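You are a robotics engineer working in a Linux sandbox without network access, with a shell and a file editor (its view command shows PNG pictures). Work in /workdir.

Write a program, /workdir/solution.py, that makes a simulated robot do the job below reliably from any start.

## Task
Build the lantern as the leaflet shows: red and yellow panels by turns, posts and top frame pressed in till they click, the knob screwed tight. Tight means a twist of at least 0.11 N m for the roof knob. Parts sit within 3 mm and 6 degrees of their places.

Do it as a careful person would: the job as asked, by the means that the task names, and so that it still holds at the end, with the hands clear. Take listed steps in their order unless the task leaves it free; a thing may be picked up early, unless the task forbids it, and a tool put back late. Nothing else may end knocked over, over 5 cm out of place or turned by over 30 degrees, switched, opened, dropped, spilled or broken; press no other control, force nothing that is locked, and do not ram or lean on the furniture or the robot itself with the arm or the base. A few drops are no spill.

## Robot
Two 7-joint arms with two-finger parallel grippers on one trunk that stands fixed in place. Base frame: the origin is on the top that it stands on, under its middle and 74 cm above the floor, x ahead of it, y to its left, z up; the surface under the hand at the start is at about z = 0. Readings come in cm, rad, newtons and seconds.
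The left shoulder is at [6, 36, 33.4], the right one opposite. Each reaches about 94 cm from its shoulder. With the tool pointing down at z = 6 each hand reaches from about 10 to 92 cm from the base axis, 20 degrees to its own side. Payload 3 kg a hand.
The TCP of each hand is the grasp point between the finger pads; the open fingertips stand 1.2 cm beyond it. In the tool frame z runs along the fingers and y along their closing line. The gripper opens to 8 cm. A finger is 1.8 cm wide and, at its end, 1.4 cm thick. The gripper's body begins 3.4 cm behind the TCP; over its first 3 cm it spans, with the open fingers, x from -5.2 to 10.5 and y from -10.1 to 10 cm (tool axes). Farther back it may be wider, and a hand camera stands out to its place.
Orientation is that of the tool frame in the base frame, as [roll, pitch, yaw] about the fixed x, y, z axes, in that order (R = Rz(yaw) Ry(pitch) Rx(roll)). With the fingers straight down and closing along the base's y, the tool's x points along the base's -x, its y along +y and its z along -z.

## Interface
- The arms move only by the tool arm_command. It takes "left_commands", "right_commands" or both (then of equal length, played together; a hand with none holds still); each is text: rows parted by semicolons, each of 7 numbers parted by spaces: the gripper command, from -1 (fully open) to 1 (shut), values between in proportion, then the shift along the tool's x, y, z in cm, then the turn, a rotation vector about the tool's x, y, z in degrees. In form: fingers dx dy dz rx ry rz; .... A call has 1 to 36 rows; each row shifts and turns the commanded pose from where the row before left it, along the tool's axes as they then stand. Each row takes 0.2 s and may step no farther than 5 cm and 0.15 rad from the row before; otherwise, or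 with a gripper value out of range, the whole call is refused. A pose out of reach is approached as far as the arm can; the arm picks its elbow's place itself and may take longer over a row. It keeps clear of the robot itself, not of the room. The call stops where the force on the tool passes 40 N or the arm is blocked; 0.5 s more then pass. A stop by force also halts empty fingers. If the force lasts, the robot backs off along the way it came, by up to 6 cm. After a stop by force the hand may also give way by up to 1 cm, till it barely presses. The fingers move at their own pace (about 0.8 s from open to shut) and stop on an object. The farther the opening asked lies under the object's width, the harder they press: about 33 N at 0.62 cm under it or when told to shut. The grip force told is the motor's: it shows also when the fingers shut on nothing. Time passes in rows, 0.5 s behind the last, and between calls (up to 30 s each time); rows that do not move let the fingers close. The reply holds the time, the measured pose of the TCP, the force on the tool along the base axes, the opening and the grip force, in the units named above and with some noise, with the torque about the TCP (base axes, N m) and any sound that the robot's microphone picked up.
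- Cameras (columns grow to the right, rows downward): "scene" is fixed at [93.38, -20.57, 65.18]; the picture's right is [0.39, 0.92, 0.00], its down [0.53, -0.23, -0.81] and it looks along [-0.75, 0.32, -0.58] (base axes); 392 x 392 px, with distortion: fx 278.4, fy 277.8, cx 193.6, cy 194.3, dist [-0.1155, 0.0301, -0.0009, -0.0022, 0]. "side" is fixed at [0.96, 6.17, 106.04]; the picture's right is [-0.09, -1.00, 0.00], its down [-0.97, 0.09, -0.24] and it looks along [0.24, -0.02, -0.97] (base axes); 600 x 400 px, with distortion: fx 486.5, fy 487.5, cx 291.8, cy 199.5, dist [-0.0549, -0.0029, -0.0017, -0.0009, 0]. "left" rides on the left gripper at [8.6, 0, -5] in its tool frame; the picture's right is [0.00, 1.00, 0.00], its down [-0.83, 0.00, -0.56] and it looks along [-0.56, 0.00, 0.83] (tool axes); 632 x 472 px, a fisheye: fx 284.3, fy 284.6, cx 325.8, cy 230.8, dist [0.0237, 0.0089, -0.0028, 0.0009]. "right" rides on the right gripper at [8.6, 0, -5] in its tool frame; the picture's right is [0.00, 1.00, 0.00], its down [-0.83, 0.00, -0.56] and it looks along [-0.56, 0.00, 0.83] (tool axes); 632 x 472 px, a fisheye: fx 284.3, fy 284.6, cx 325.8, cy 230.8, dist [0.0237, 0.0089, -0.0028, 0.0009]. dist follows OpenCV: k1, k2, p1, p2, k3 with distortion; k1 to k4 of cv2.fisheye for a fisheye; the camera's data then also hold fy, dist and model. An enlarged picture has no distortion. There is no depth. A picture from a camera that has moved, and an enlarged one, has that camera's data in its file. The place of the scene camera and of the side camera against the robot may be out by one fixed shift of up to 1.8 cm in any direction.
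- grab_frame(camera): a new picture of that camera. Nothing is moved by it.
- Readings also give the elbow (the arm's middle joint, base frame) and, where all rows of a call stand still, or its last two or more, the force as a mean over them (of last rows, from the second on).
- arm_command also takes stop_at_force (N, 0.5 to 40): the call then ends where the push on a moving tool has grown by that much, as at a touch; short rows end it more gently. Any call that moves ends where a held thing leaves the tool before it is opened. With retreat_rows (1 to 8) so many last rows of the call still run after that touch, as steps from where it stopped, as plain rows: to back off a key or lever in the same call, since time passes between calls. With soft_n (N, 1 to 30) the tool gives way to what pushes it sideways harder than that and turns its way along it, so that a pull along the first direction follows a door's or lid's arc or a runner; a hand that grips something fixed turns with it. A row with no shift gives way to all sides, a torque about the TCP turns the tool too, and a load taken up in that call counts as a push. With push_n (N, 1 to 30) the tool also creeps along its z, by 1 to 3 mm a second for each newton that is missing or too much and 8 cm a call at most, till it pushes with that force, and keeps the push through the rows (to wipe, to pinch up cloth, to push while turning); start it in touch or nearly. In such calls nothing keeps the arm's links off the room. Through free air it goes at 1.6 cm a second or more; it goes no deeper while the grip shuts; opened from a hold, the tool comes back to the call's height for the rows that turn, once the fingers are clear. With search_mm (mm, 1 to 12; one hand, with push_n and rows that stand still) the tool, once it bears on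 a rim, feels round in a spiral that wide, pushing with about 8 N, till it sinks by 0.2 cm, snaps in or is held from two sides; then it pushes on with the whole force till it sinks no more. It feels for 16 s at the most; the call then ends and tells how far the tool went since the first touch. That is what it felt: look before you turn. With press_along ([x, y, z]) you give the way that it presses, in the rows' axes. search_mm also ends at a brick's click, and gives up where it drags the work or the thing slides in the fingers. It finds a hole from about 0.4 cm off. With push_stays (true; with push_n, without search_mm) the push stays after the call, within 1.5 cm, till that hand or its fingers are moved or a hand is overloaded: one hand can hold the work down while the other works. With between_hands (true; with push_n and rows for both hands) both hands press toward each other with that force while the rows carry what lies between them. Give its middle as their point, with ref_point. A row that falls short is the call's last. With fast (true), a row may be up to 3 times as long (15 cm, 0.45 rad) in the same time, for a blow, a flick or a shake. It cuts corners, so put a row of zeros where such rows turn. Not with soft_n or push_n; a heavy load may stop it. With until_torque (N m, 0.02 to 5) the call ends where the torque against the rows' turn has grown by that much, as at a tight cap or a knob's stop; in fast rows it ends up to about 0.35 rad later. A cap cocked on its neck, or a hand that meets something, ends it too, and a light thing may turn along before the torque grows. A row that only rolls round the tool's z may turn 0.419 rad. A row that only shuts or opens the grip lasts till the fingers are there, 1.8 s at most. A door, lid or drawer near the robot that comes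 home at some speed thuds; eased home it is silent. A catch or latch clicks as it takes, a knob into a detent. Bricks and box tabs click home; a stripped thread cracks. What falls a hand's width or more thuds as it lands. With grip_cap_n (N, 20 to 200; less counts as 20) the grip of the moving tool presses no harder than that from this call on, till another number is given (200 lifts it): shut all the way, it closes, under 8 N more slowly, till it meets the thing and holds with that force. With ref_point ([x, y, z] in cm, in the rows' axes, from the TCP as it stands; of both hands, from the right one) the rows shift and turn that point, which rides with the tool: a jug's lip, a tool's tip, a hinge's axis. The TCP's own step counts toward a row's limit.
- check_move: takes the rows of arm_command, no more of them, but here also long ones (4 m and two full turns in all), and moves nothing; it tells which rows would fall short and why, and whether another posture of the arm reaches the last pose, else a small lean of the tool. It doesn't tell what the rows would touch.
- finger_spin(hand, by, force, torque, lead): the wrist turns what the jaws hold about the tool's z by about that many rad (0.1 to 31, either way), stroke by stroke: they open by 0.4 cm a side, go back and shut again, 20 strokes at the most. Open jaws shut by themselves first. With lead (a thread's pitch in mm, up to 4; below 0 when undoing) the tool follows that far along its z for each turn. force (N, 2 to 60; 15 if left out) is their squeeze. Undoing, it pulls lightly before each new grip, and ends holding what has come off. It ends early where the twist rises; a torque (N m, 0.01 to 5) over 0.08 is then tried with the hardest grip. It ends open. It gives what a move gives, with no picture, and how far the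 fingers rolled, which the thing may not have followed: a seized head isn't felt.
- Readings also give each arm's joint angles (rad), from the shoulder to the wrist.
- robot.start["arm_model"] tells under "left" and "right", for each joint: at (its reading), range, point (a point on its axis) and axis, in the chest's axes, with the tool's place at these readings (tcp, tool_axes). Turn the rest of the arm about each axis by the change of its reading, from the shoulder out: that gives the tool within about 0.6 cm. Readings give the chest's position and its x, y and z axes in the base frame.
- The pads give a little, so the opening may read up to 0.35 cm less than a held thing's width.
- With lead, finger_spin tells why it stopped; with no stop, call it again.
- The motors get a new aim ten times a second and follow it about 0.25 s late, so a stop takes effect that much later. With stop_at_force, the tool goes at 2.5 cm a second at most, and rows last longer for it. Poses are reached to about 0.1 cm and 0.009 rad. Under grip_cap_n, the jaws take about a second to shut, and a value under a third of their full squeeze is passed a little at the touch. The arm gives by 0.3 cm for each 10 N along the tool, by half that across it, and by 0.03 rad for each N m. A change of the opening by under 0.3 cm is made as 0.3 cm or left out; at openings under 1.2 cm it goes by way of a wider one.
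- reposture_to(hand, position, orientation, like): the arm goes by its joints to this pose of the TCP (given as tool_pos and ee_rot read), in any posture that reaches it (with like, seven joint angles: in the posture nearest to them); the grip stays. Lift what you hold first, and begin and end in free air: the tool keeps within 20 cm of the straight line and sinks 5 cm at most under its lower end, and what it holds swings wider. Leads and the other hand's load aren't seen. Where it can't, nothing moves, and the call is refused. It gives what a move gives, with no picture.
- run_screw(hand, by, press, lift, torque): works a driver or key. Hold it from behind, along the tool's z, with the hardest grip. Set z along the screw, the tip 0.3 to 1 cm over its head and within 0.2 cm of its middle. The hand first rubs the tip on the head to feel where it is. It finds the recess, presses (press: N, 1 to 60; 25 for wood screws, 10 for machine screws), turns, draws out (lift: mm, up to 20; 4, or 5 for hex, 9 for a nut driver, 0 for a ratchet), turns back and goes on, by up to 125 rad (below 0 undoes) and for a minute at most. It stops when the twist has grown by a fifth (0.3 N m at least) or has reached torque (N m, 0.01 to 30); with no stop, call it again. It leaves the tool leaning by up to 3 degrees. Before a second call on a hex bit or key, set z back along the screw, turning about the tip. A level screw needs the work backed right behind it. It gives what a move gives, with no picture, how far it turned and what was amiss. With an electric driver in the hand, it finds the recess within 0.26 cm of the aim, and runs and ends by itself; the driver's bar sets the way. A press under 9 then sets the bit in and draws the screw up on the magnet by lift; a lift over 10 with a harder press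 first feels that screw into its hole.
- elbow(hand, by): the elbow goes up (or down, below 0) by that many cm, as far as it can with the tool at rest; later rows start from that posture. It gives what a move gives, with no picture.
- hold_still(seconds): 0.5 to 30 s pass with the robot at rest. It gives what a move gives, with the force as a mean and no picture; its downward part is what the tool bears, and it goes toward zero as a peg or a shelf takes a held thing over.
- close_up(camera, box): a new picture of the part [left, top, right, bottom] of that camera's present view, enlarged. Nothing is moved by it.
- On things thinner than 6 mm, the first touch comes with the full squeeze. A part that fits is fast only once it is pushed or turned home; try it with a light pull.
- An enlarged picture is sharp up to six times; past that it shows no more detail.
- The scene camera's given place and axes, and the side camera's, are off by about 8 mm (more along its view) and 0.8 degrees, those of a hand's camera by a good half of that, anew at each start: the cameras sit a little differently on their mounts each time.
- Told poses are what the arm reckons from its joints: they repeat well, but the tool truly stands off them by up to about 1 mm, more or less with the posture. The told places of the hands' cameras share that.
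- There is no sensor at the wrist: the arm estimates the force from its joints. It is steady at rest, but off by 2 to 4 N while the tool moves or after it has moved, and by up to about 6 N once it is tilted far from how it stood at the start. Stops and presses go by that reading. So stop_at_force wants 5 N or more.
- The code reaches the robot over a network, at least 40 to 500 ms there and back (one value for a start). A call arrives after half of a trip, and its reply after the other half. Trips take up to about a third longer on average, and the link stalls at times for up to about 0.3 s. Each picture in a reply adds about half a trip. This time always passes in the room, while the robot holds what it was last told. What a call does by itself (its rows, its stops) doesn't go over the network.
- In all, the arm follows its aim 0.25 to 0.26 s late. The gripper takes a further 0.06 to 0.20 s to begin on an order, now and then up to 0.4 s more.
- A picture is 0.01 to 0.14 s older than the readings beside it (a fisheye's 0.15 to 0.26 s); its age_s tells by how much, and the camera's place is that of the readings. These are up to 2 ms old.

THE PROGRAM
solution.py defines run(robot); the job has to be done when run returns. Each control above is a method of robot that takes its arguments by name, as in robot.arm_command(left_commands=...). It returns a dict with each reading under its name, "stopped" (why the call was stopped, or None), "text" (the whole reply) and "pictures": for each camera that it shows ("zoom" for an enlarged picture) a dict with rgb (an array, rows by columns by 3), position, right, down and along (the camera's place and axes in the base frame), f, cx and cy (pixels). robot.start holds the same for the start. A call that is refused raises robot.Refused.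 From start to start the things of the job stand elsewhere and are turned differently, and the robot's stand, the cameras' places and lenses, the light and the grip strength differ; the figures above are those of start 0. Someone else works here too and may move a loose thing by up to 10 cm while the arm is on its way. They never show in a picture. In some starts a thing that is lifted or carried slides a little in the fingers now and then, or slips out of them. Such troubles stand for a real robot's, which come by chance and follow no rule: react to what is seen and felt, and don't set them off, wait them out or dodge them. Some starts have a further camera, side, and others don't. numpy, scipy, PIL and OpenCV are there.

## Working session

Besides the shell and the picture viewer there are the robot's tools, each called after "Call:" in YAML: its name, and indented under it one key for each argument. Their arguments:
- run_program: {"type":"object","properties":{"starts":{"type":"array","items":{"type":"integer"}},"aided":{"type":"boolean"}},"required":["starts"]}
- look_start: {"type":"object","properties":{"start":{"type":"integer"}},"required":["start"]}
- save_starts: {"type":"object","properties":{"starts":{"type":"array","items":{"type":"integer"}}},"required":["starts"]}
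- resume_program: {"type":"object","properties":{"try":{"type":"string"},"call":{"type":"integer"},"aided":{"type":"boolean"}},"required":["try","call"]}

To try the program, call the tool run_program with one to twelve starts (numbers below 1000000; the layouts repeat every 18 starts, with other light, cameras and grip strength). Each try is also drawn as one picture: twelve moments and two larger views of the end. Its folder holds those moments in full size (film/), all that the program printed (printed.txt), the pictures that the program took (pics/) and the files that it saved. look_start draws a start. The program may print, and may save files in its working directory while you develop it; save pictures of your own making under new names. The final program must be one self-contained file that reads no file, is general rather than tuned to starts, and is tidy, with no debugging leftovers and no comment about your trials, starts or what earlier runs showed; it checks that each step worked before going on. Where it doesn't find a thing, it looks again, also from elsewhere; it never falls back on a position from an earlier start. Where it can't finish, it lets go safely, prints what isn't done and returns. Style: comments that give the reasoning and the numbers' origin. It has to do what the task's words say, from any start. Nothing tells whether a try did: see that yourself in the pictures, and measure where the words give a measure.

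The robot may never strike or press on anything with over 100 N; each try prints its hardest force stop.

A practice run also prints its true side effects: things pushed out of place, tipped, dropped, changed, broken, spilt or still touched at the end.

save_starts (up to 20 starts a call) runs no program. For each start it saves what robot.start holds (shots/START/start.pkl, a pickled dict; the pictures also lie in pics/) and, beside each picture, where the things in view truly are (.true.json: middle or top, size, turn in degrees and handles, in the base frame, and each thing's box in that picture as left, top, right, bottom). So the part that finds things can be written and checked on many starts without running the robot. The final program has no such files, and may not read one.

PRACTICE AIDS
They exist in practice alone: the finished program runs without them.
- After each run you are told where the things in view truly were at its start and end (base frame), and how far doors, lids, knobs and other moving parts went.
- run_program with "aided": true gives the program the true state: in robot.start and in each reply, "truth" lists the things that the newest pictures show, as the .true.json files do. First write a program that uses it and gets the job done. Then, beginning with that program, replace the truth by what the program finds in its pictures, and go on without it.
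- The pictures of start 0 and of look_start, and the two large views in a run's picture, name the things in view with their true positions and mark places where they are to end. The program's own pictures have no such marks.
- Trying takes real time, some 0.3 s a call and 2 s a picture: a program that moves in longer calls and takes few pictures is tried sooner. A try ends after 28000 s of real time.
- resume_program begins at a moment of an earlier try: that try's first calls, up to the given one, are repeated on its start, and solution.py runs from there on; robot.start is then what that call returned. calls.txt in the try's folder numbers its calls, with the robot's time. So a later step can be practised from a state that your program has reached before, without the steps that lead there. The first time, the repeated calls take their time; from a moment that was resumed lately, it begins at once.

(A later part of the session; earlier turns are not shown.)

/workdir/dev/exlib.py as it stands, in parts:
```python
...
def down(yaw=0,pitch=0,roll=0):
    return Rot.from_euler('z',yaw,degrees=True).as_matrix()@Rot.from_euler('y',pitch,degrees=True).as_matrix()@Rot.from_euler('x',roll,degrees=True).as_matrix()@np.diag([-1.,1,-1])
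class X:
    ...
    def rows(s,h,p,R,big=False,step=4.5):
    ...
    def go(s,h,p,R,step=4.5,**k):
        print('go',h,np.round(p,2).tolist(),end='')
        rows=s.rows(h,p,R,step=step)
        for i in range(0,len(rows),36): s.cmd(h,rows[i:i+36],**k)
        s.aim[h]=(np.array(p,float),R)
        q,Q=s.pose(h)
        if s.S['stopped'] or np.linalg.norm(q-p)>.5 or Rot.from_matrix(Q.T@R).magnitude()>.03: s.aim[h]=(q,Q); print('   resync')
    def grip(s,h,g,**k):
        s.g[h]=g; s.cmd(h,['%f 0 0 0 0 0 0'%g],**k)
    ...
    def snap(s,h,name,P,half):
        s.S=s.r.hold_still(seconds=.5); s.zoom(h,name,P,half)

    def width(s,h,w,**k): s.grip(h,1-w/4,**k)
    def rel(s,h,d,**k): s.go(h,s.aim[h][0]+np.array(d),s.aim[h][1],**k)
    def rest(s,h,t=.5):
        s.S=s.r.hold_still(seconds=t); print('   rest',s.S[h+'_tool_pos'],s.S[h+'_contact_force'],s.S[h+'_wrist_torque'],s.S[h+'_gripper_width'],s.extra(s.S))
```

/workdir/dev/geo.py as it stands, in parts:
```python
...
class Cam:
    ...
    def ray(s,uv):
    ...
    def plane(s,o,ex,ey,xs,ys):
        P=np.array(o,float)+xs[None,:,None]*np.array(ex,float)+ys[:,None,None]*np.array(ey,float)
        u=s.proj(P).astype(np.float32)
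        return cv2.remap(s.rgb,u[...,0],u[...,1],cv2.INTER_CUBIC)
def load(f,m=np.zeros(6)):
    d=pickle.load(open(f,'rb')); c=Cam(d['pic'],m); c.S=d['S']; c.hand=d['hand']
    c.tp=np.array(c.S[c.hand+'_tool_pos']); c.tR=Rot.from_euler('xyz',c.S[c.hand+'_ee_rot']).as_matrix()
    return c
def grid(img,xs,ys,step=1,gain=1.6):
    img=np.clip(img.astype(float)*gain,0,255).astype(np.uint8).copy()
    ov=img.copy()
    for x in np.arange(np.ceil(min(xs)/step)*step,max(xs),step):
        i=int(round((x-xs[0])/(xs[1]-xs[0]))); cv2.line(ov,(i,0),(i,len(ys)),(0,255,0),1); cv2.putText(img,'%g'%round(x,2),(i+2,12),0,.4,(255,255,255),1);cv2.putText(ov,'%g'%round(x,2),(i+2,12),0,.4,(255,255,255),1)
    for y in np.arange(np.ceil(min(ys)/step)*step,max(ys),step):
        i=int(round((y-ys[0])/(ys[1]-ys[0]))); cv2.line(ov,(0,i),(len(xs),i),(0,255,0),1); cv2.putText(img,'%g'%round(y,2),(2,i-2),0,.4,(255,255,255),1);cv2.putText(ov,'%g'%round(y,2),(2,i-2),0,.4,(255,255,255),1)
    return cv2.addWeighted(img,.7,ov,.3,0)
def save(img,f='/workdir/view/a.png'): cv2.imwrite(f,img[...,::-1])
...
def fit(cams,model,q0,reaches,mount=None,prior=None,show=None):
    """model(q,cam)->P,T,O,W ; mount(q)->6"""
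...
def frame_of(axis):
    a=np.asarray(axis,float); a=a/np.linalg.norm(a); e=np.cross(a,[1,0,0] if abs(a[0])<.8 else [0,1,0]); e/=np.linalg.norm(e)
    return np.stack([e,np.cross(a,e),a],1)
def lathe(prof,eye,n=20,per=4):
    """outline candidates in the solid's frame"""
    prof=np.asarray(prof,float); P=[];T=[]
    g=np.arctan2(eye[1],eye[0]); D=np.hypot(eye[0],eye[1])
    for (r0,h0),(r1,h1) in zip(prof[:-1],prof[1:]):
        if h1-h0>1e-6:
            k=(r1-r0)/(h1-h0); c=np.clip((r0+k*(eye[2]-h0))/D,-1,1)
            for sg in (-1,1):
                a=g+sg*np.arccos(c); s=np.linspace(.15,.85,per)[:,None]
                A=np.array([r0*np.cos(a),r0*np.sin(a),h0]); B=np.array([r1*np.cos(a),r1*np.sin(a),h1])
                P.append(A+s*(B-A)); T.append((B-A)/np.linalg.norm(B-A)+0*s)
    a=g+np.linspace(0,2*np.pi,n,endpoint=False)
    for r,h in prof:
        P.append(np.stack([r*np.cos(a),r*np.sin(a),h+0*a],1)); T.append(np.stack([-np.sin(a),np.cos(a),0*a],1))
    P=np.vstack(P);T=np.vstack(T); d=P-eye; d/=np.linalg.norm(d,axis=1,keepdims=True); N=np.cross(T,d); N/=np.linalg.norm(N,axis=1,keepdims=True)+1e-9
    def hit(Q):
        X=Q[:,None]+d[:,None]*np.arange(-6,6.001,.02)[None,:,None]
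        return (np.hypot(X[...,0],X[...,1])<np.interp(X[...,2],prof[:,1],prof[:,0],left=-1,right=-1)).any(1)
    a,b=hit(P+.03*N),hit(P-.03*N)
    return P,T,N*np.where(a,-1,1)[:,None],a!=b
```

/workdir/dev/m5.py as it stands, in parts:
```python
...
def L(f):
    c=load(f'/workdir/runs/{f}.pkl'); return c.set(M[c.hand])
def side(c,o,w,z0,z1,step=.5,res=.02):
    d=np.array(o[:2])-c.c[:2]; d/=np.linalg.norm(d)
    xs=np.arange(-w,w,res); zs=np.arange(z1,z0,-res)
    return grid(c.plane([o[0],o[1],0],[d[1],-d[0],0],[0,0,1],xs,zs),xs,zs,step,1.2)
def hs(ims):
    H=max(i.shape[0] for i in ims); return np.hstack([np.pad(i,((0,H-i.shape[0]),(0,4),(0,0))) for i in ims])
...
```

View /workdir/view/a.png

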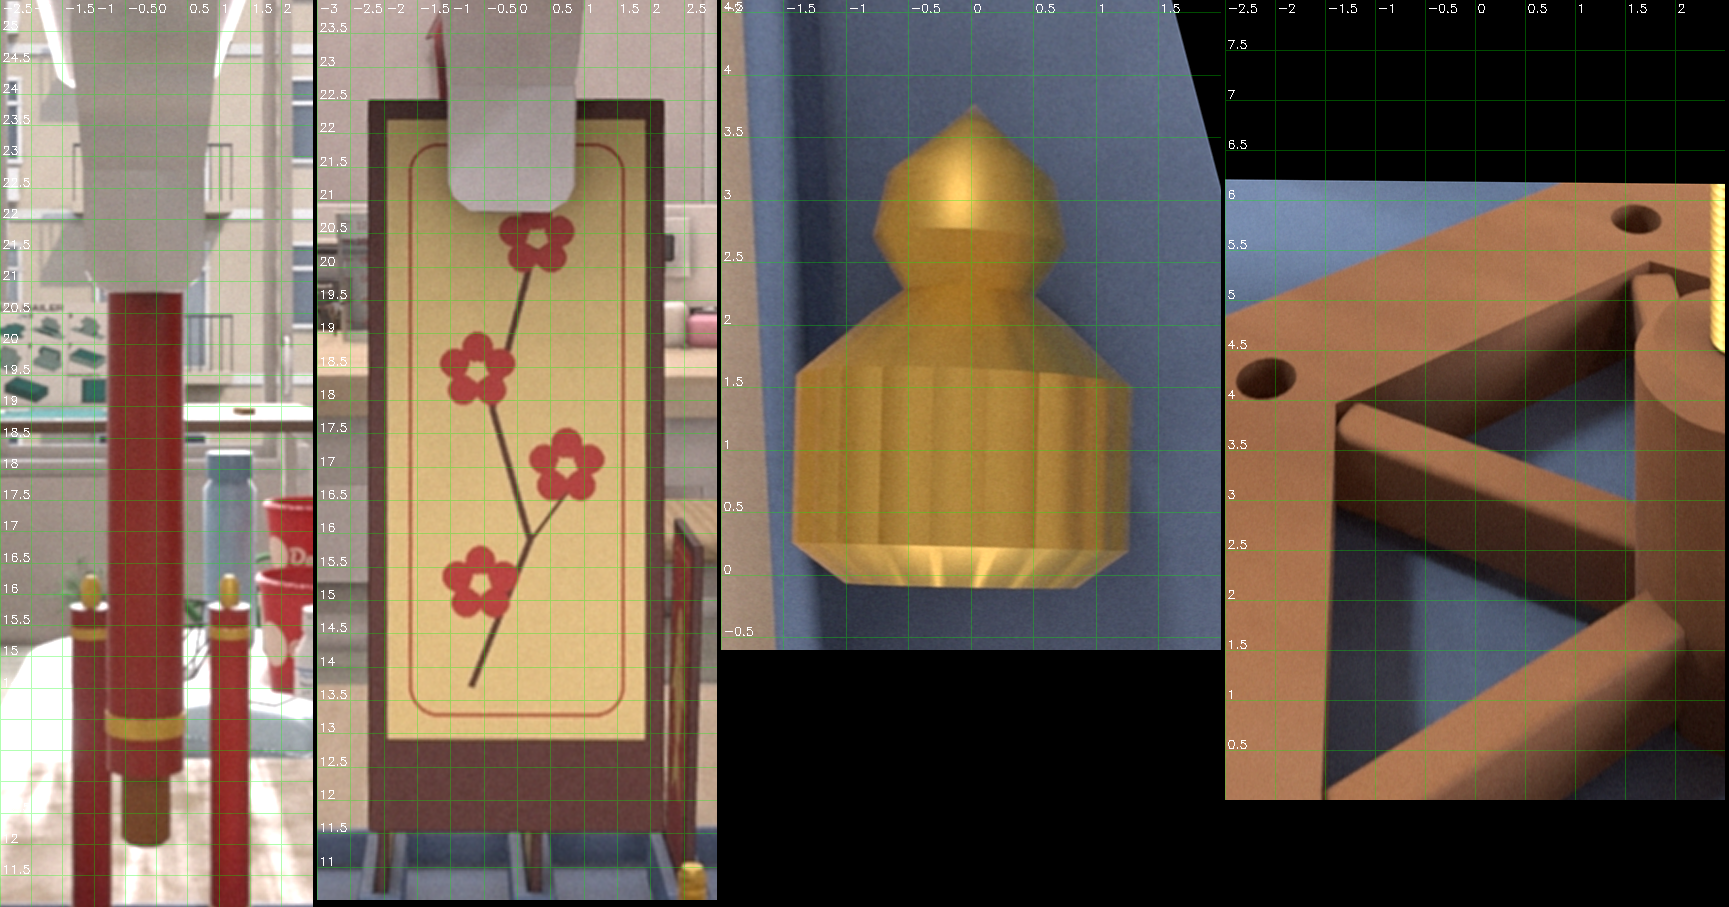

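```bash
cd /workdir; cat > dev/m6.py <<'E'
import sys; sys.path.insert(0,'/workdir/dev')
from m5 import *
GOLD=np.array([-.5,-.5,1]); RED=np.array([-1,1,0.])
def solid(prof,o,axis,c,W,n=20):
    R=frame_of(axis); P,T,O,v=lathe(prof,(c.c-o)@R,n)
    return P@R.T+o,T@R.T,O@R.T,v[:,None]*W
def circle(o,r,W,n=24,axis=(0,0,1)):
    R=frame_of(axis); g=np.linspace(0,2*np.pi,n,endpoint=False); N=np.stack([np.cos(g),np.sin(g),0*g],1)
    return o+r*N@R.T,np.cross([0,0,1],N)@R.T,N@R.T,np.tile(W,(n,1))
def cat(*a): return tuple(np.vstack([x[i] for x in a]) for i in range(4))
def tri(cams,uvs):
    A=0;b=0
    for c,u in zip(cams,uvs):
        d=c.ray(np.array(u,float)); Pm=np.eye(3)-np.outer(d,d); A=A+Pm; b=b+Pm@c.c
    return np.linalg.solve(A,b)
if __name__=='__main__':
    ims=[]
    def keep(): ims.append(cv2.imread('/workdir/view/a.png')[...,::-1])
    def kn(q,c):
        prof=[(q[4],0),(q[5],q[6]),(q[5],q[7]),(q[8],q[9]),(q[10],q[11]),(q[12],q[13]),(.01,q[14])]
        return solid(prof,q[:3],[np.cos(q[3]),np.sin(q[3]),q[15]],c,GOLD)
    q=fit([L('004_start16/knob0'),L('004_start16/knob1')],kn,[26,-25.2,1.9,np.radians(86),.9,1.3,.3,1.65,.5,2.35,.75,2.8,.65,3.25,3.85,0],[20,10,6,4],show=1); print('knob',q); keep()
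    q=fit([L('004_start16/holder0'),L('004_start16/holder1')],lambda q,c:solid([(q[3],0),(q[3],q[4])],q[:3],[0,0,1],c,GOLD,40),[25.3,-2.7,0,2.25,2.8],[20,10,6,4]); print('holder',q)
    def hub(q,c): return cat(circle(q[:3],q[3],[1,-1,0.]),circle(q[:3],q[4],[.5,.5,0]))
    q=fit([L('004_start16/roof0'),L('004_start16/roof2')],hub,[41.9,-21.1,5.2,1.6,.4],[20,10,6,4]); print('hub',q)
    h=q
    q=fit([L('004_start16/roof1'),L('004_start16/roof3')],lambda q,c:circle(q[:3],q[3],[-1,0,1.],60),[41.9,-21.1,.8,8.5],[20,10,6,4]); print('rim',q)
    def post(q,c): return cat(solid([(.6,1.1),(.6,q[3]),(q[4],q[3]+1e-3),(q[4],q[5]),(q[6],q[7])],q[:3],[0,0,1],c,np.array([0,0,1.])))
    q=fit([L('004_start16/post0'),L('004_start16/post1')],lambda q,c:post([q[0],q[1],.6,*q[2:]],c),[48.75,-35.5,11.2,.3,11.8,.15,12.1],[10,6,4],show=1); print('post',q)
    f=[L('004_start16/frame0'),L('004_start16/frame2')]
    xs=np.arange(-9,9,.025)
    ims.append(grid(f[0].plane([42.7,23.3,1.6],[1,0,0],[0,1,0],xs,-xs),xs,-xs,1,1.2)); ims.append(side(L('004_start16/roof2'),h,2.5,2,6,res=.007))
    save(hs([cv2.resize(ims[0],None,fx=.5,fy=.5)]+ims[1:]))
E
python3 dev/m6.py
```

```text
Traceback (most recent call last):
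  File "/workdir/dev/m6.py", line 22, in <module>
    q=fit([L('004_start16/knob0'),L('004_start16/knob1')],kn,[26,-25.2,1.9,np.radians(86),.9,1.3,.3,1.65,.5,2.35,.75,2.8,.65,3.25,3.85,0],[20,10,6,4],show=1); print('knob',q); keep()
  File "/workdir/dev/geo.py", line 91, in fit
    q=least_squares(res,q,loss='cauchy',f_scale=max(.5,r/5),max_nfev=15).x
      ~~~~~~~~~~~~~^^^^^^^^^^^^^^^^^^^^^^^^^^^^^^^^^^^^^^^^^^^^^^^^^^^^^
  File "/workdir/dev/geo.py", line 88, in res
    out.append((((c.proj(P)-m)*n).sum(1))[ok])
                  ~~~~~~~~~^~
ValueError: operands could not be broadcast together with shapes (180,2) (188,2) 
```

View /workdir/view/a.png

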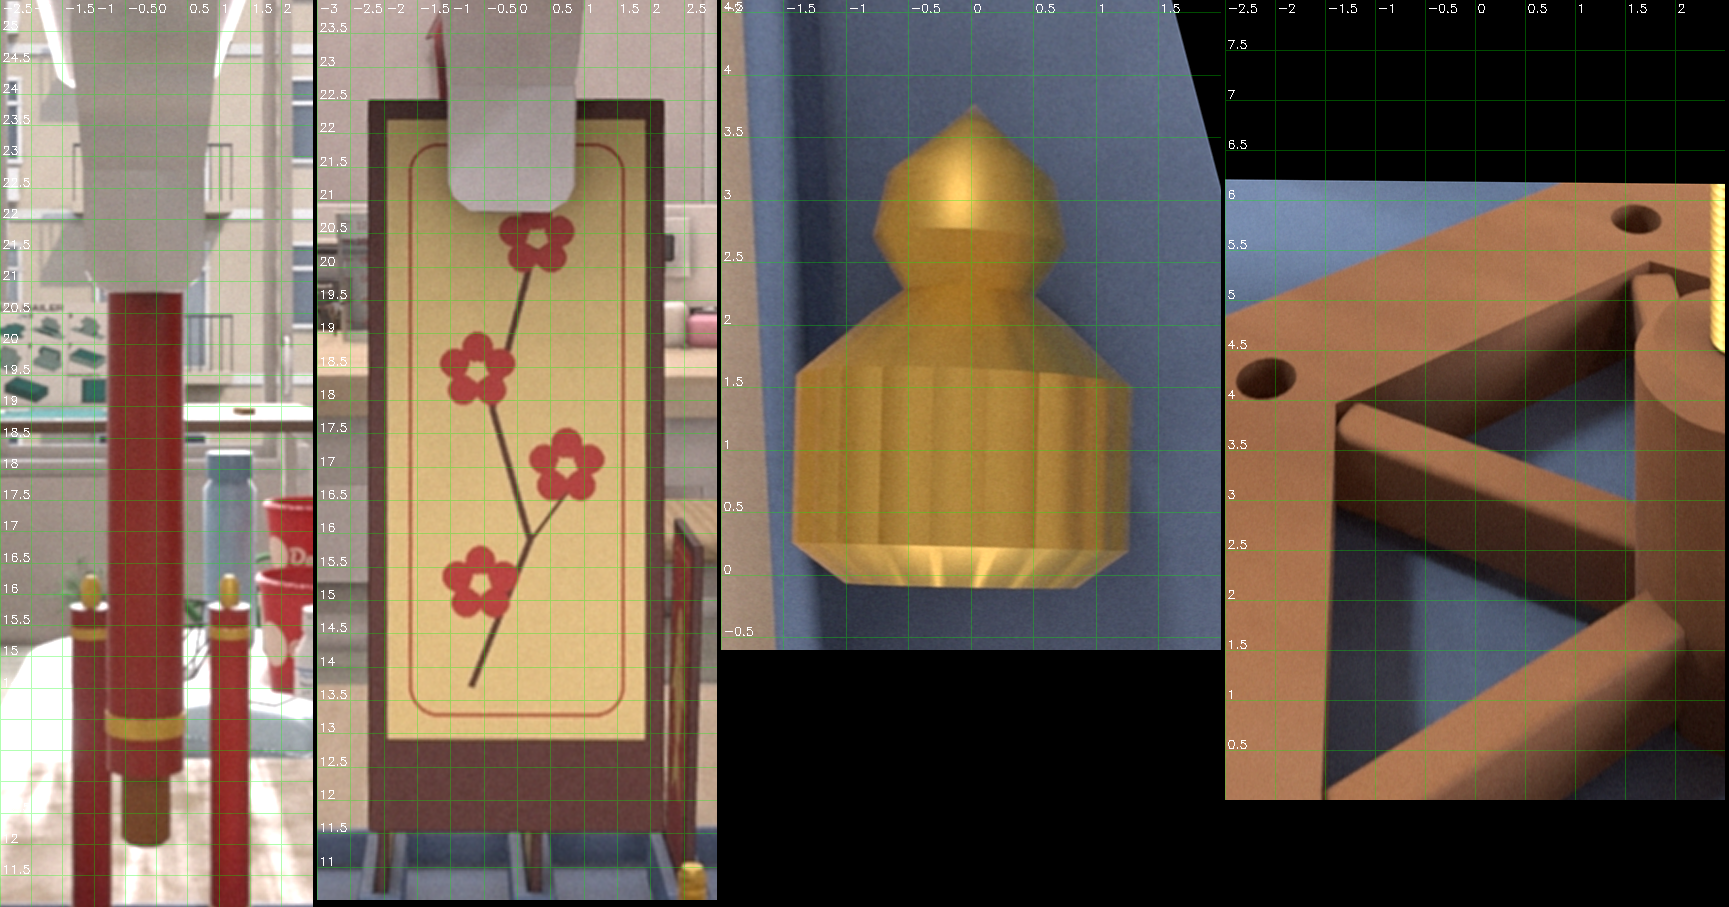

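```bash
cd /workdir; sed -i 's/if h1-h0>1e-6:/if True:/; s/k=(r1-r0)\/(h1-h0);/k=(r1-r0)\/max(h1-h0,1e-4);/' dev/geo.py
python3 - <<'E'
s=open('/workdir/dev/m6.py').read()
s=s.replace("[26,-25.2,1.9,np.radians(86),.9,1.3,.3,1.65,.5,2.35,.75,2.8,.65,3.25,3.85,0],[20,10,6,4],show=1)","k0,[20,10,6,4],show=1,prior=lambda q:(q-k0)[4:15]*8)")
s=s.replace("    def kn(","    k0=np.array([26,-25.2,1.9,np.radians(86),.9,1.3,.3,1.65,.5,2.35,.75,2.8,.65,3.25,3.85,0])\n    def kn(")
s=s.replace("[48.75,-35.5,11.2,.3,11.8,.15,12.1],[10,6,4],show=1)","[48.75,-35.5,11.2,.3,11.8,.15,12.1],[10,6,4],prior=lambda q:(q[2:]-[11.2,.3,11.8,.15,12.1])*5)")
open('/workdir/dev/m6.py','w').write(s)
E
python3 dev/m6.py 2>&1 | tail -15
```

```text
n 208 med 0.345 inl 0.91
knob [ 25.931 -25.22    2.026   1.477   0.856   1.295   0.313   1.612   0.491   2.329   0.744   2.735   0.633   3.229   3.797  -0.015]
n 104 med 0.22 inl 0.93
holder [25.327 -2.672  0.301  2.239  2.646]
n 89 med 0.3 inl 0.99
hub [ 41.939 -21.1     5.351   1.498   0.362]
n 114 med 0.16 inl 0.96
rim [ 41.941 -21.116   1.143   8.548]
n 106 med 0.582 inl 0.72
post [ 48.737 -35.629  11.288   0.304  11.932   0.267  12.003]
```

View /workdir/view/a.png

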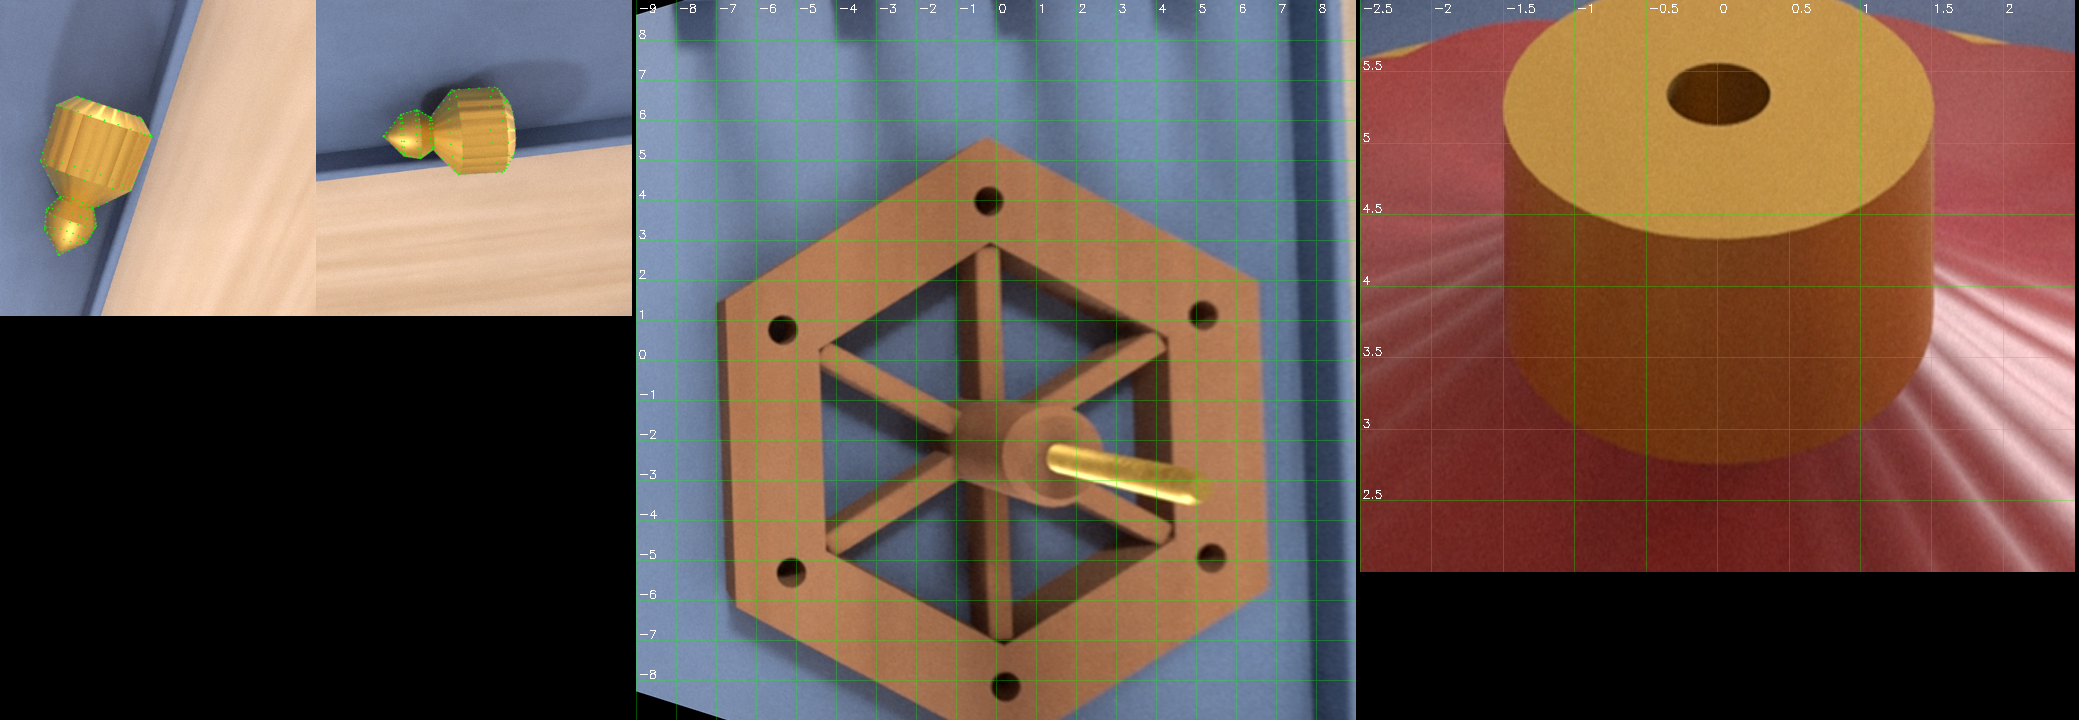

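```bash
cd /workdir; cat > dev/m7.py <<'E'
import sys; sys.path.insert(0,'/workdir/dev')
from m6 import *
f=[L('004_start16/frame0'),L('004_start16/frame2')]
def hexa(o,a,R,W,span,n=7):
    out=[]
    for k in range(6):
        b=a+k*np.pi/3+np.pi/6; m=np.array([np.cos(b),np.sin(b),0]); t=np.array([-m[1],m[0],0]); s=np.linspace(-span,span,n)[:,None]
        out.append((o+m*R*.866025+t*s,t+0*s,m+0*s,np.tile(W,(n,1))))
    return cat(*out)
def fr(q,c):
    o=q[:3]; a=q[3]
    parts=[circle(o+q[4]*np.array([np.cos(a+k*np.pi/3),np.sin(a+k*np.pi/3),0]),q[5],[.4,.4,.2],12) for k in range(6)]
    for R,W,sg,sp in((q[6],[-1,0,1.],1,3),(q[7],[1,0,-1.],-1,1.5)):
        P,T,O,Wt=hexa(o,a,R,W,sp); parts.append((P,T,O,Wt*((((P-c.c)*O).sum(1)*sg)>0)[:,None]))
    return cat(*parts)
q=fit(f,fr,[42.6,21.2,1.7,np.radians(92),6,.35,7.6,5],[15,10,6,4]); print(q)
a=L('004_start16/frame2')
save(hs([side(f[0],q,2.5,1,10,res=.012),side(a,q,2.5,1,10,res=.012),side(L('004_start16/candle0'),[14.7,24.1],2.5,-1,8,res=.012)]))
E
python3 dev/m7.py 2>&1 | tail -15
cat > dev/kin.py <<'E'
import numpy as np, pickle
from scipy.spatial.transform import Rotation as Rot
def rot(a,t):
    K=np.array([[0,-a[2],a[1]],[a[2],0,-a[0]],[-a[1],a[0],0]]); return np.eye(3)+np.sin(t)*K+(1-np.cos(t))*K@K
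if __name__=='__main__':
  np.set_printoptions(precision=3,suppress=True,linewidth=150)
  for i in (0,5):
    s=pickle.load(open(f'/workdir/shots/{i}/start.pkl','rb'))
    for h in ('left','right'):
        m=s['arm_model'][h]; R=np.eye(3); t=np.zeros(3); out=[]
        for p,a,q in zip(m['point'],m['axis'],m['at']):
            p=R@p+t; a=R@a; a/=np.linalg.norm(a); out.append((p.round(2).tolist(),a.round(2).tolist())); Q=rot(a,-q); R=Q@R; t=Q@(t-p)+p
        print(h,out,R@m['tcp']+t,(R@np.array(m['tool_axes']).T).round(3).tolist())
E
python3 dev/kin.py
```

```text
n 223 med 0.156 inl 0.99
[42.629 21.23   1.747  1.606  6.023  0.348  7.635  4.999]
left [([6.0, 36.0, 0.0], [0.0, 0.0, -1.0]), ([6.0, 36.0, 0.0], [-0.0, 1.0, 0.0]), ([6.0, 36.0, 31.6], [0.0, -0.0, -1.0]), ([14.25, 36.0, 31.61], [-0.0, 1.0, -0.0]), ([6.0, 36.0, 70.01], [0.0, -0.0, -1.0]), ([6.0, 36.0, 70.01], [-0.0, 1.0, -0.0]), ([-2.81, 36.0, 80.7], [0.0, -0.0, -1.0])] [-2.804 36.005 90.702] [[1.0, -0.0, -0.0], [0.0, 1.0, 0.0], [0.0, -0.0, 1.0]]
right [([6.0, -36.0, 0.0], [0.0, 0.0, 1.0]), ([6.0, -36.0, 0.0], [0.0, 1.0, 0.0]), ([6.0, -36.0, 31.6], [0.0, -0.0, 1.0]), ([14.25, -36.0, 31.6], [0.0, 1.0, 0.0]), ([6.0, -36.0, 70.0], [-0.0, 0.0, 1.0]), ([6.0, -36.0, 70.0], [-0.0, 1.0, -0.0]), ([-2.8, -36.0, 80.7], [-0.0, 0.0, 1.0])] [ -2.804 -36.     90.703] [[1.0, 0.0, -0.0], [-0.0, 1.0, 0.0], [0.0, -0.0, 1.0]]
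left [([6.0, 36.0, 0.0], [0.0, 0.0, -1.0]), ([6.0, 36.0, 0.0], [0.0, 1.0, 0.0]), ([6.0, 36.0, 31.6], [-0.0, 0.0, -1.0]), ([14.26, 36.0, 31.6], [0.0, 1.0, 0.0]), ([6.01, 36.0, 70.0], [0.0, 0.0, -1.0]), ([6.01, 36.0, 70.0], [0.0, 1.0, 0.0]), ([-2.8, 36.0, 80.7], [0.0, 0.0, -1.0])] [-2.793 35.994 90.695] [[1.0, 0.0, -0.0], [-0.0, 1.0, -0.0], [0.0, 0.0, 1.0]]
right [([6.0, -36.0, 0.0], [0.0, 0.0, 1.0]), ([6.0, -36.0, 0.0], [0.0, 1.0, 0.0]), ([6.0, -36.0, 31.6], [-0.0, 0.0, 1.0]), ([14.25, -36.0, 31.61], [0.0, 1.0, 0.0]), ([6.0, -36.0, 70.01], [-0.0, -0.0, 1.0]), ([6.0, -36.0, 70.01], [0.0, 1.0, 0.0]), ([-2.81, -36.01, 80.7], [0.0, -0.0, 1.0])] [ -2.809 -36.009  90.705] [[1.0, 0.0, 0.0], [-0.0, 1.0, -0.0], [-0.0, 0.0, 1.0]]
```

View /workdir/view/a.png

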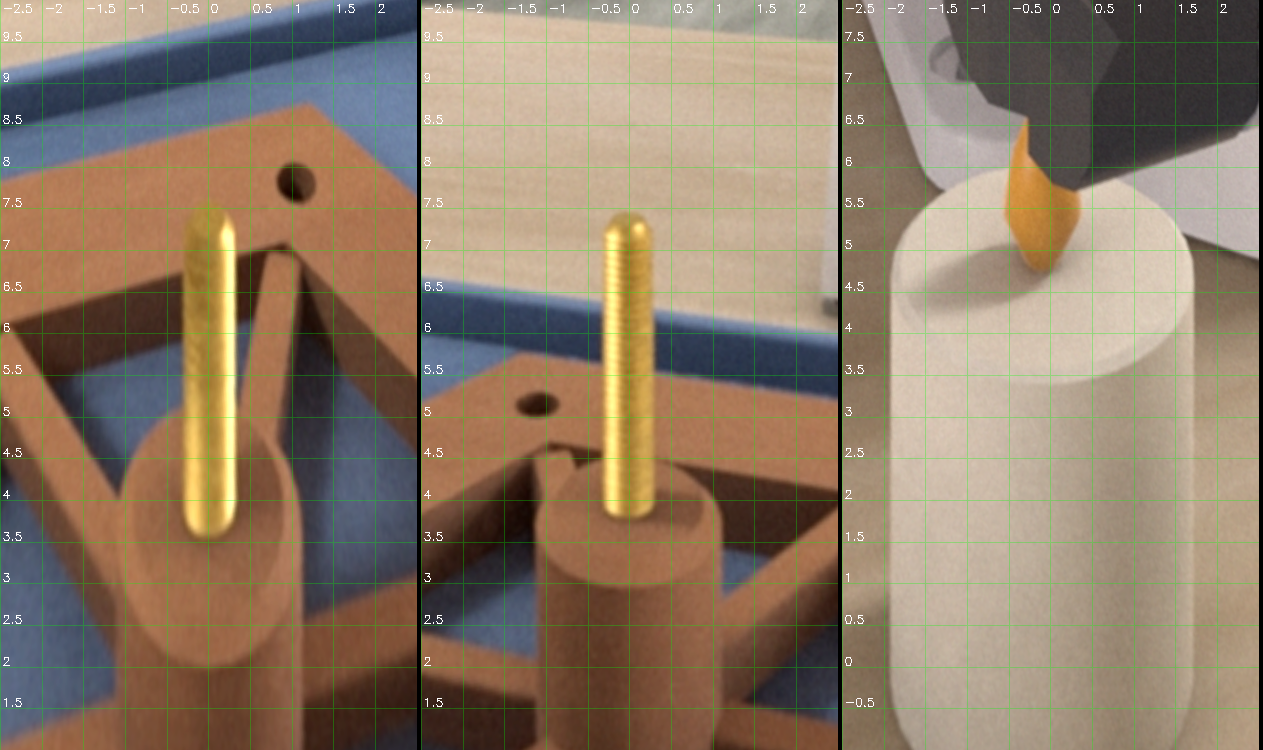

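```bash
cd /workdir; python3 - <<'E'
s=open('dev/exlib.py').read()
s+='''
    def chk(s,h,way):
        p0,R0=s.aim[h]; rows=[]
        for p,R in way:
            p=np.array(p,float); rv=Rot.from_matrix(R0.T@R).as_rotvec()
            rows.append(' '.join('%.4f'%v for v in [s.g[h],*(R0.T@(p-p0)),*np.degrees(rv)])); p0,R0=p,R
        return s.r.check_move(**{h+'_commands':';'.join(rows)})['text']
def code(t):
    if 'every row' in t: return 'OK '
    a='b' if "robot's body" in t else 'o' if 'other arm' in t else 'j' if 'at its end' in t else '?'
    return a+('- ' if 'no clear posture' in t else '+ ')
'''
open('dev/exlib.py','w').write(s)
E
cat dev/exlib.py > solution.py; cat >> solution.py <<'E'
def run(robot):
    x=X(robot); seen={}
    x.go('left',[40,40,30],down(-60)); x.go('right',[40,-36,30],down(60))
    for h,P,sg in (('right',[17.5,-31.5,10.6],1),('right',[17.5,-41.5,10.6],1),('left',[19.4,40.5,10.8],-1),('left',[23.6,40.5,10.8],-1),('right',[18.7,-35.2,1.4],1)):
        x.width(h,3)
        for cam in ('up','low'):
            t0=time.time()
            print(h,P,'camera',cam,'cols lean -90..90')
            for tilt in (15,30,45,60,80):
                line=''
                for phi in (-90,-60,-30,0,30,60,90):
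                    yaw=phi if cam=='up' else phi+180*sg
                    R=down(yaw,tilt if cam=='up' else -tilt)
                    t=x.chk(h,[([38,P[1],26],down((yaw+60*sg)/2,0)),([36,P[1],24],down(yaw,0)),([34,P[1],22],R),(np.array(P)+[0,0,4],R),(P,R)])
                    line+=code(t); seen[code(t)]=t
                print(tilt,line)
            print(time.time()-t0)
    for k,v in seen.items(): print(k,v)
E
```

```text
(no output)
```

Call:
run_program:
  starts: [9]
  aided: true

```text
start 9: the program ran to its end; ended at 58 s after 357 calls; force stops 0; side effects: none; picture: runs/006_start9/film.png
truly, at the start (base frame, cm): lantern base middle [27.5, 5.7, 1.2], turned -88.0 degrees; candle holder middle [9.4, 20.1, 1.4], turned -74.0 degrees; battery candle middle [12.9, -0.9, 3.5], turned -32.0 degrees; fish panel middle [19.4, 40.5, 6.1], turned -90.0 degrees; blossom panel middle [28.0, 40.5, 6.1], turned -90.0 degrees; fish panel middle [23.6, 40.5, 6.1], turned -90.0 degrees; blossom panel middle [32.2, 40.5, 6.1], turned -90.0 degrees; fish panel middle [36.4, 40.5, 6.1], turned -90.0 degrees; blossom panel middle [40.4, 40.5, 6.1], turned -90.0 degrees; lantern roof middle [31.5, -17.2, 2.9], turned -90.0 degrees; lantern post middle [17.5, -31.5, 6.7], turned -90.0 degrees; lantern post middle [21.7, -31.5, 6.7], turned -90.0 degrees; lantern post middle [25.9, -31.5, 6.7], turned -90.0 degrees; lantern post middle [30.1, -31.5, 6.7], turned -90.0 degrees; lantern post middle [34.3, -31.5, 6.7], turned -90.0 degrees; lantern post middle [38.5, -31.5, 6.7], turned -90.0 degrees
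truly, at the end (base frame, cm): lantern base middle [27.5, 5.7, 1.2], turned -88.0 degrees; candle holder middle [9.4, 20.1, 1.4], turned -74.0 degrees; battery candle middle [12.9, -0.9, 3.5], turned -32.0 degrees; fish panel middle [19.4, 40.5, 6.1], turned -90.0 degrees; blossom panel middle [28.0, 40.5, 6.1], turned -90.0 degrees; fish panel middle [23.6, 40.5, 6.1], turned -90.0 degrees; blossom panel middle [32.2, 40.5, 6.1], turned -90.0 degrees; fish panel middle [36.4, 40.5, 6.1], turned -90.0 degrees; blossom panel middle [40.4, 40.5, 6.1], turned -90.0 degrees; lantern roof middle [31.5, -17.2, 2.9], turned -90.0 degrees; lantern post middle [17.5, -31.5, 6.7], turned -90.0 degrees; lantern post middle [21.7, -31.5, 6.7], turned -90.0 degrees; lantern post middle [25.9, -31.5, 6.7], turned -90.0 degrees; lantern post middle [30.1, -31.5, 6.7], turned -90.0 degrees; lantern post middle [34.3, -31.5, 6.7], turned -90.0 degrees; lantern post middle [38.5, -31.5, 6.7], turned -90.0 degrees
, -41.5, 10.6] camera low cols lean -90..90
15 j- j+ b+ b+ b- b- j- 
30 j- j- b- b- b- b- j- 
45 b- OK OK OK b- b- j- 
60 b- OK OK OK b- b- j- 
80 b- OK OK OK b- b- j- 
21.10847020149231
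   [40.01, 39.99, 29.93] [3.14, 0.0, 2.094] F [-0.5, -0.9, 0.0] w 3.03 0.2 None 27.5 []
left [19.4, 40.5, 10.8] camera up cols lean -90..90
15 b- b- b- b- j- j+ j- 
30 b- b- b- b- OK b- j- 
45 b- b- j+ OK OK OK b- 
60 b- j- OK OK OK OK b- 
80 b- b- OK OK OK OK b- 
15.922350883483887
left [19.4, 40.5, 10.8] camera low cols lean -90..90
15 j- b- b- b+ b+ j+ j- 
30 j- b- b- b- b- j- j- 
45 j- b- OK OK OK OK b- 
60 j- b- OK OK OK OK b- 
80 j- b- OK OK OK OK b- 
19.315678119659424
   [40.01, 40.0, 29.93] [3.14, 0.0, 2.094] F [-0.6, -0.7, 0.0] w 3.03 0.0 None 38.0 []
left [23.6, 40.5, 10.8] camera up cols lean -90..90
15 b- b- b+ b+ j+ j+ j- 
30 b- b- b- OK OK OK j- 
45 b- OK OK OK OK OK OK 
60 b- OK OK OK OK OK OK 
80 b- OK OK OK OK OK OK 
11.285957098007202
left [23.6, 40.5, 10.8] camera low cols lean -90..90
15 j- b- b+ b+ b+ j+ j- 
30 j- b- b- OK OK OK j- 
45 j- OK OK OK OK OK OK 
60 j- OK OK OK OK OK OK 
80 j- OK OK OK OK OK OK 
14.348231315612793
   [39.98, -36.02, 29.94] [3.141, 0.0, -2.094] F [-0.4, 1.8, -0.6] w 3.0 0.1 None 48.2 []
right [18.7, -35.2, 1.4] camera up cols lean -90..90
15 b- b- b- b- b- b- b- 
30 j- j- b- b- b- b- b- 
45 j- b- b- b- b- j- j- 
60 b- b- b+ OK OK b- b- 
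80 b- b- OK OK OK b- b- 
14.019524574279785
right [18.7, -35.2, 1.4] camera low cols lean -90..90
15 b- b- b- b- b- b- j- 
30 j- j- j- b+ b- b- j- 
45 j- b- OK OK OK b- j- 
60 b- b- OK OK OK b- j- 
80 b- b- OK OK OK b- j- 
14.710384607315063
b-  right hand would fall short: row 4, 5 (row 4: the arm would meet the robot's body; short by 1.1 cm and 0.0 rad; no clear posture reaches the last pose from here; it does with the tool turned by [0.017, 0.035, -0.262] rad about the base axes)
j-  right hand would fall short: row 2, 4, 5 (row 2: joint 2, 7 at its end (1 is at the shoulder); short by 0.2 cm and 0.07 rad; no clear posture reaches the last pose from here; it does with the tool turned by [-0.262, 0.0, 0.0] rad about the base axes)
OK  every row is in reach
j+  left hand would fall short: row 4, 5 (row 4: joint 2, 4 at its end (1 is at the shoulder); short by 3.2 cm and 0.0 rad; another posture of the arm reaches the last pose)
b+  right hand would fall short: row 4, 5 (row 4: the arm would meet the robot's body; short by 6.4 cm and 0.0 rad; another posture of the arm reaches the last pose)
```

```bash
cd /workdir; sed -n 4,25p runs/006_start9/printed.txt | cut -c1-100; cp runs/006_start9/printed.txt dev/probe1.txt; python3 - <<'E'
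from PIL import Image
a=Image.open('/workdir/shots/16/pics/000_side.png').crop((250,0,600,330)).resize((700,660),Image.LANCZOS)
b=Image.open('/workdir/shots/11/pics/000_side.png').crop((0,60,260,330)).resize((635,660),Image.LANCZOS)
c=Image.open('/workdir/shots/0/pics/000_side.png').crop((110,240,390,400)).resize((700,400),Image.LANCZOS)
W=Image.new('RGB',(2035,660)); W.paste(a,(0,0)); W.paste(b,(700,0)); W.paste(c,(1335,0)); W.save('/workdir/view/a.png')
E
```

```text
right [17.5, -31.5, 10.6] camera up cols lean -90..90
15 b- b- b- b- b- b- b- 
30 j- b- b- b- j- j- b- 
45 j- b- j- j- OK b- b- 
60 j- j- b- b- OK b- b- 
80 b- b- b- OK OK b- b- 
19.761488914489746
right [17.5, -31.5, 10.6] camera low cols lean -90..90
15 b- b- b- b- b- b- b- 
30 j- b- b- b- b- b- b- 
45 j- b- b- b- OK b- b- 
60 j- b- b- b- OK b- b- 
80 b- b- b- OK OK b- b- 
24.06506085395813
   [39.98, -36.02, 29.94] [3.141, 0.0, -2.094] F [-0.5, 1.8, -0.4] w 3.0 0.0 None 16.5 []
right [17.5, -41.5, 10.6] camera up cols lean -90..90
15 j- j- b- b- b- b- b- 
30 j- b- j- b- b- b- b- 
45 b- OK OK OK j- b- b- 
60 b- OK OK OK b- b- b- 
80 b- OK OK OK b- b- j- 
16.56315851211548
```

View /workdir/view/a.png

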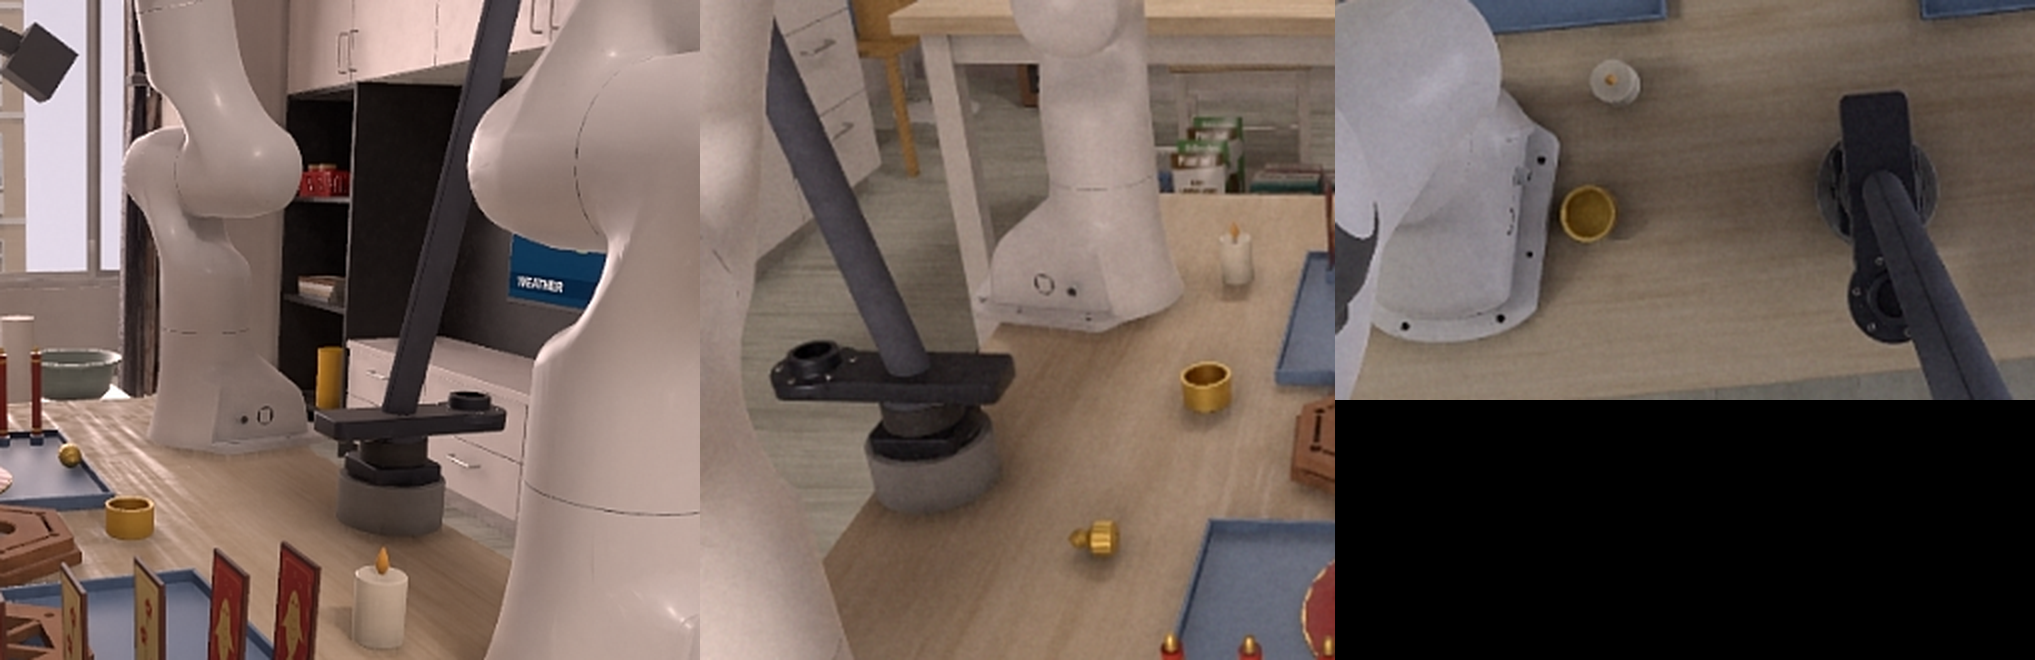

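```bash
cd /workdir; cat dev/exlib.py > solution.py; cat >> solution.py <<'E'
def run(robot):
    x=X(robot); h='left'
    x.go('right',[42,-25,32],down(0)); x.width('right',2)
    x.go('left',[42,8,30],down(-90,-45)); x.snap('left','h0',[42,-25,42],130)
    x.go('right',[42,-25,32],down(90)); x.snap('left','h1',[42,-25,42],130)
    x.go('right',[42,-36,32],down(30))
    x.go('left',[42,25,30],down(-45,0)); x.go('left',[42,40,25],down(0,0)); x.grip(h,1)
    for yaw,tilt,roll in ((0,0,0),(0,45,0),(0,60,0),(0,80,0),(0,-30,0),(0,-45,0)):
        x.go(h,[42 if tilt>=0 else 50,40,12],down(yaw,tilt,roll))
        p=x.aim[h][0].copy(); p[2]=0
        print('TILT',tilt); x.go(h,p,x.aim[h][1],stop_at_force=6)
        x.rest(h); x.rel(h,[0,0,6])
    x.go(h,[42,40,25],down(0,0))
E
```

```text
(no output)
```

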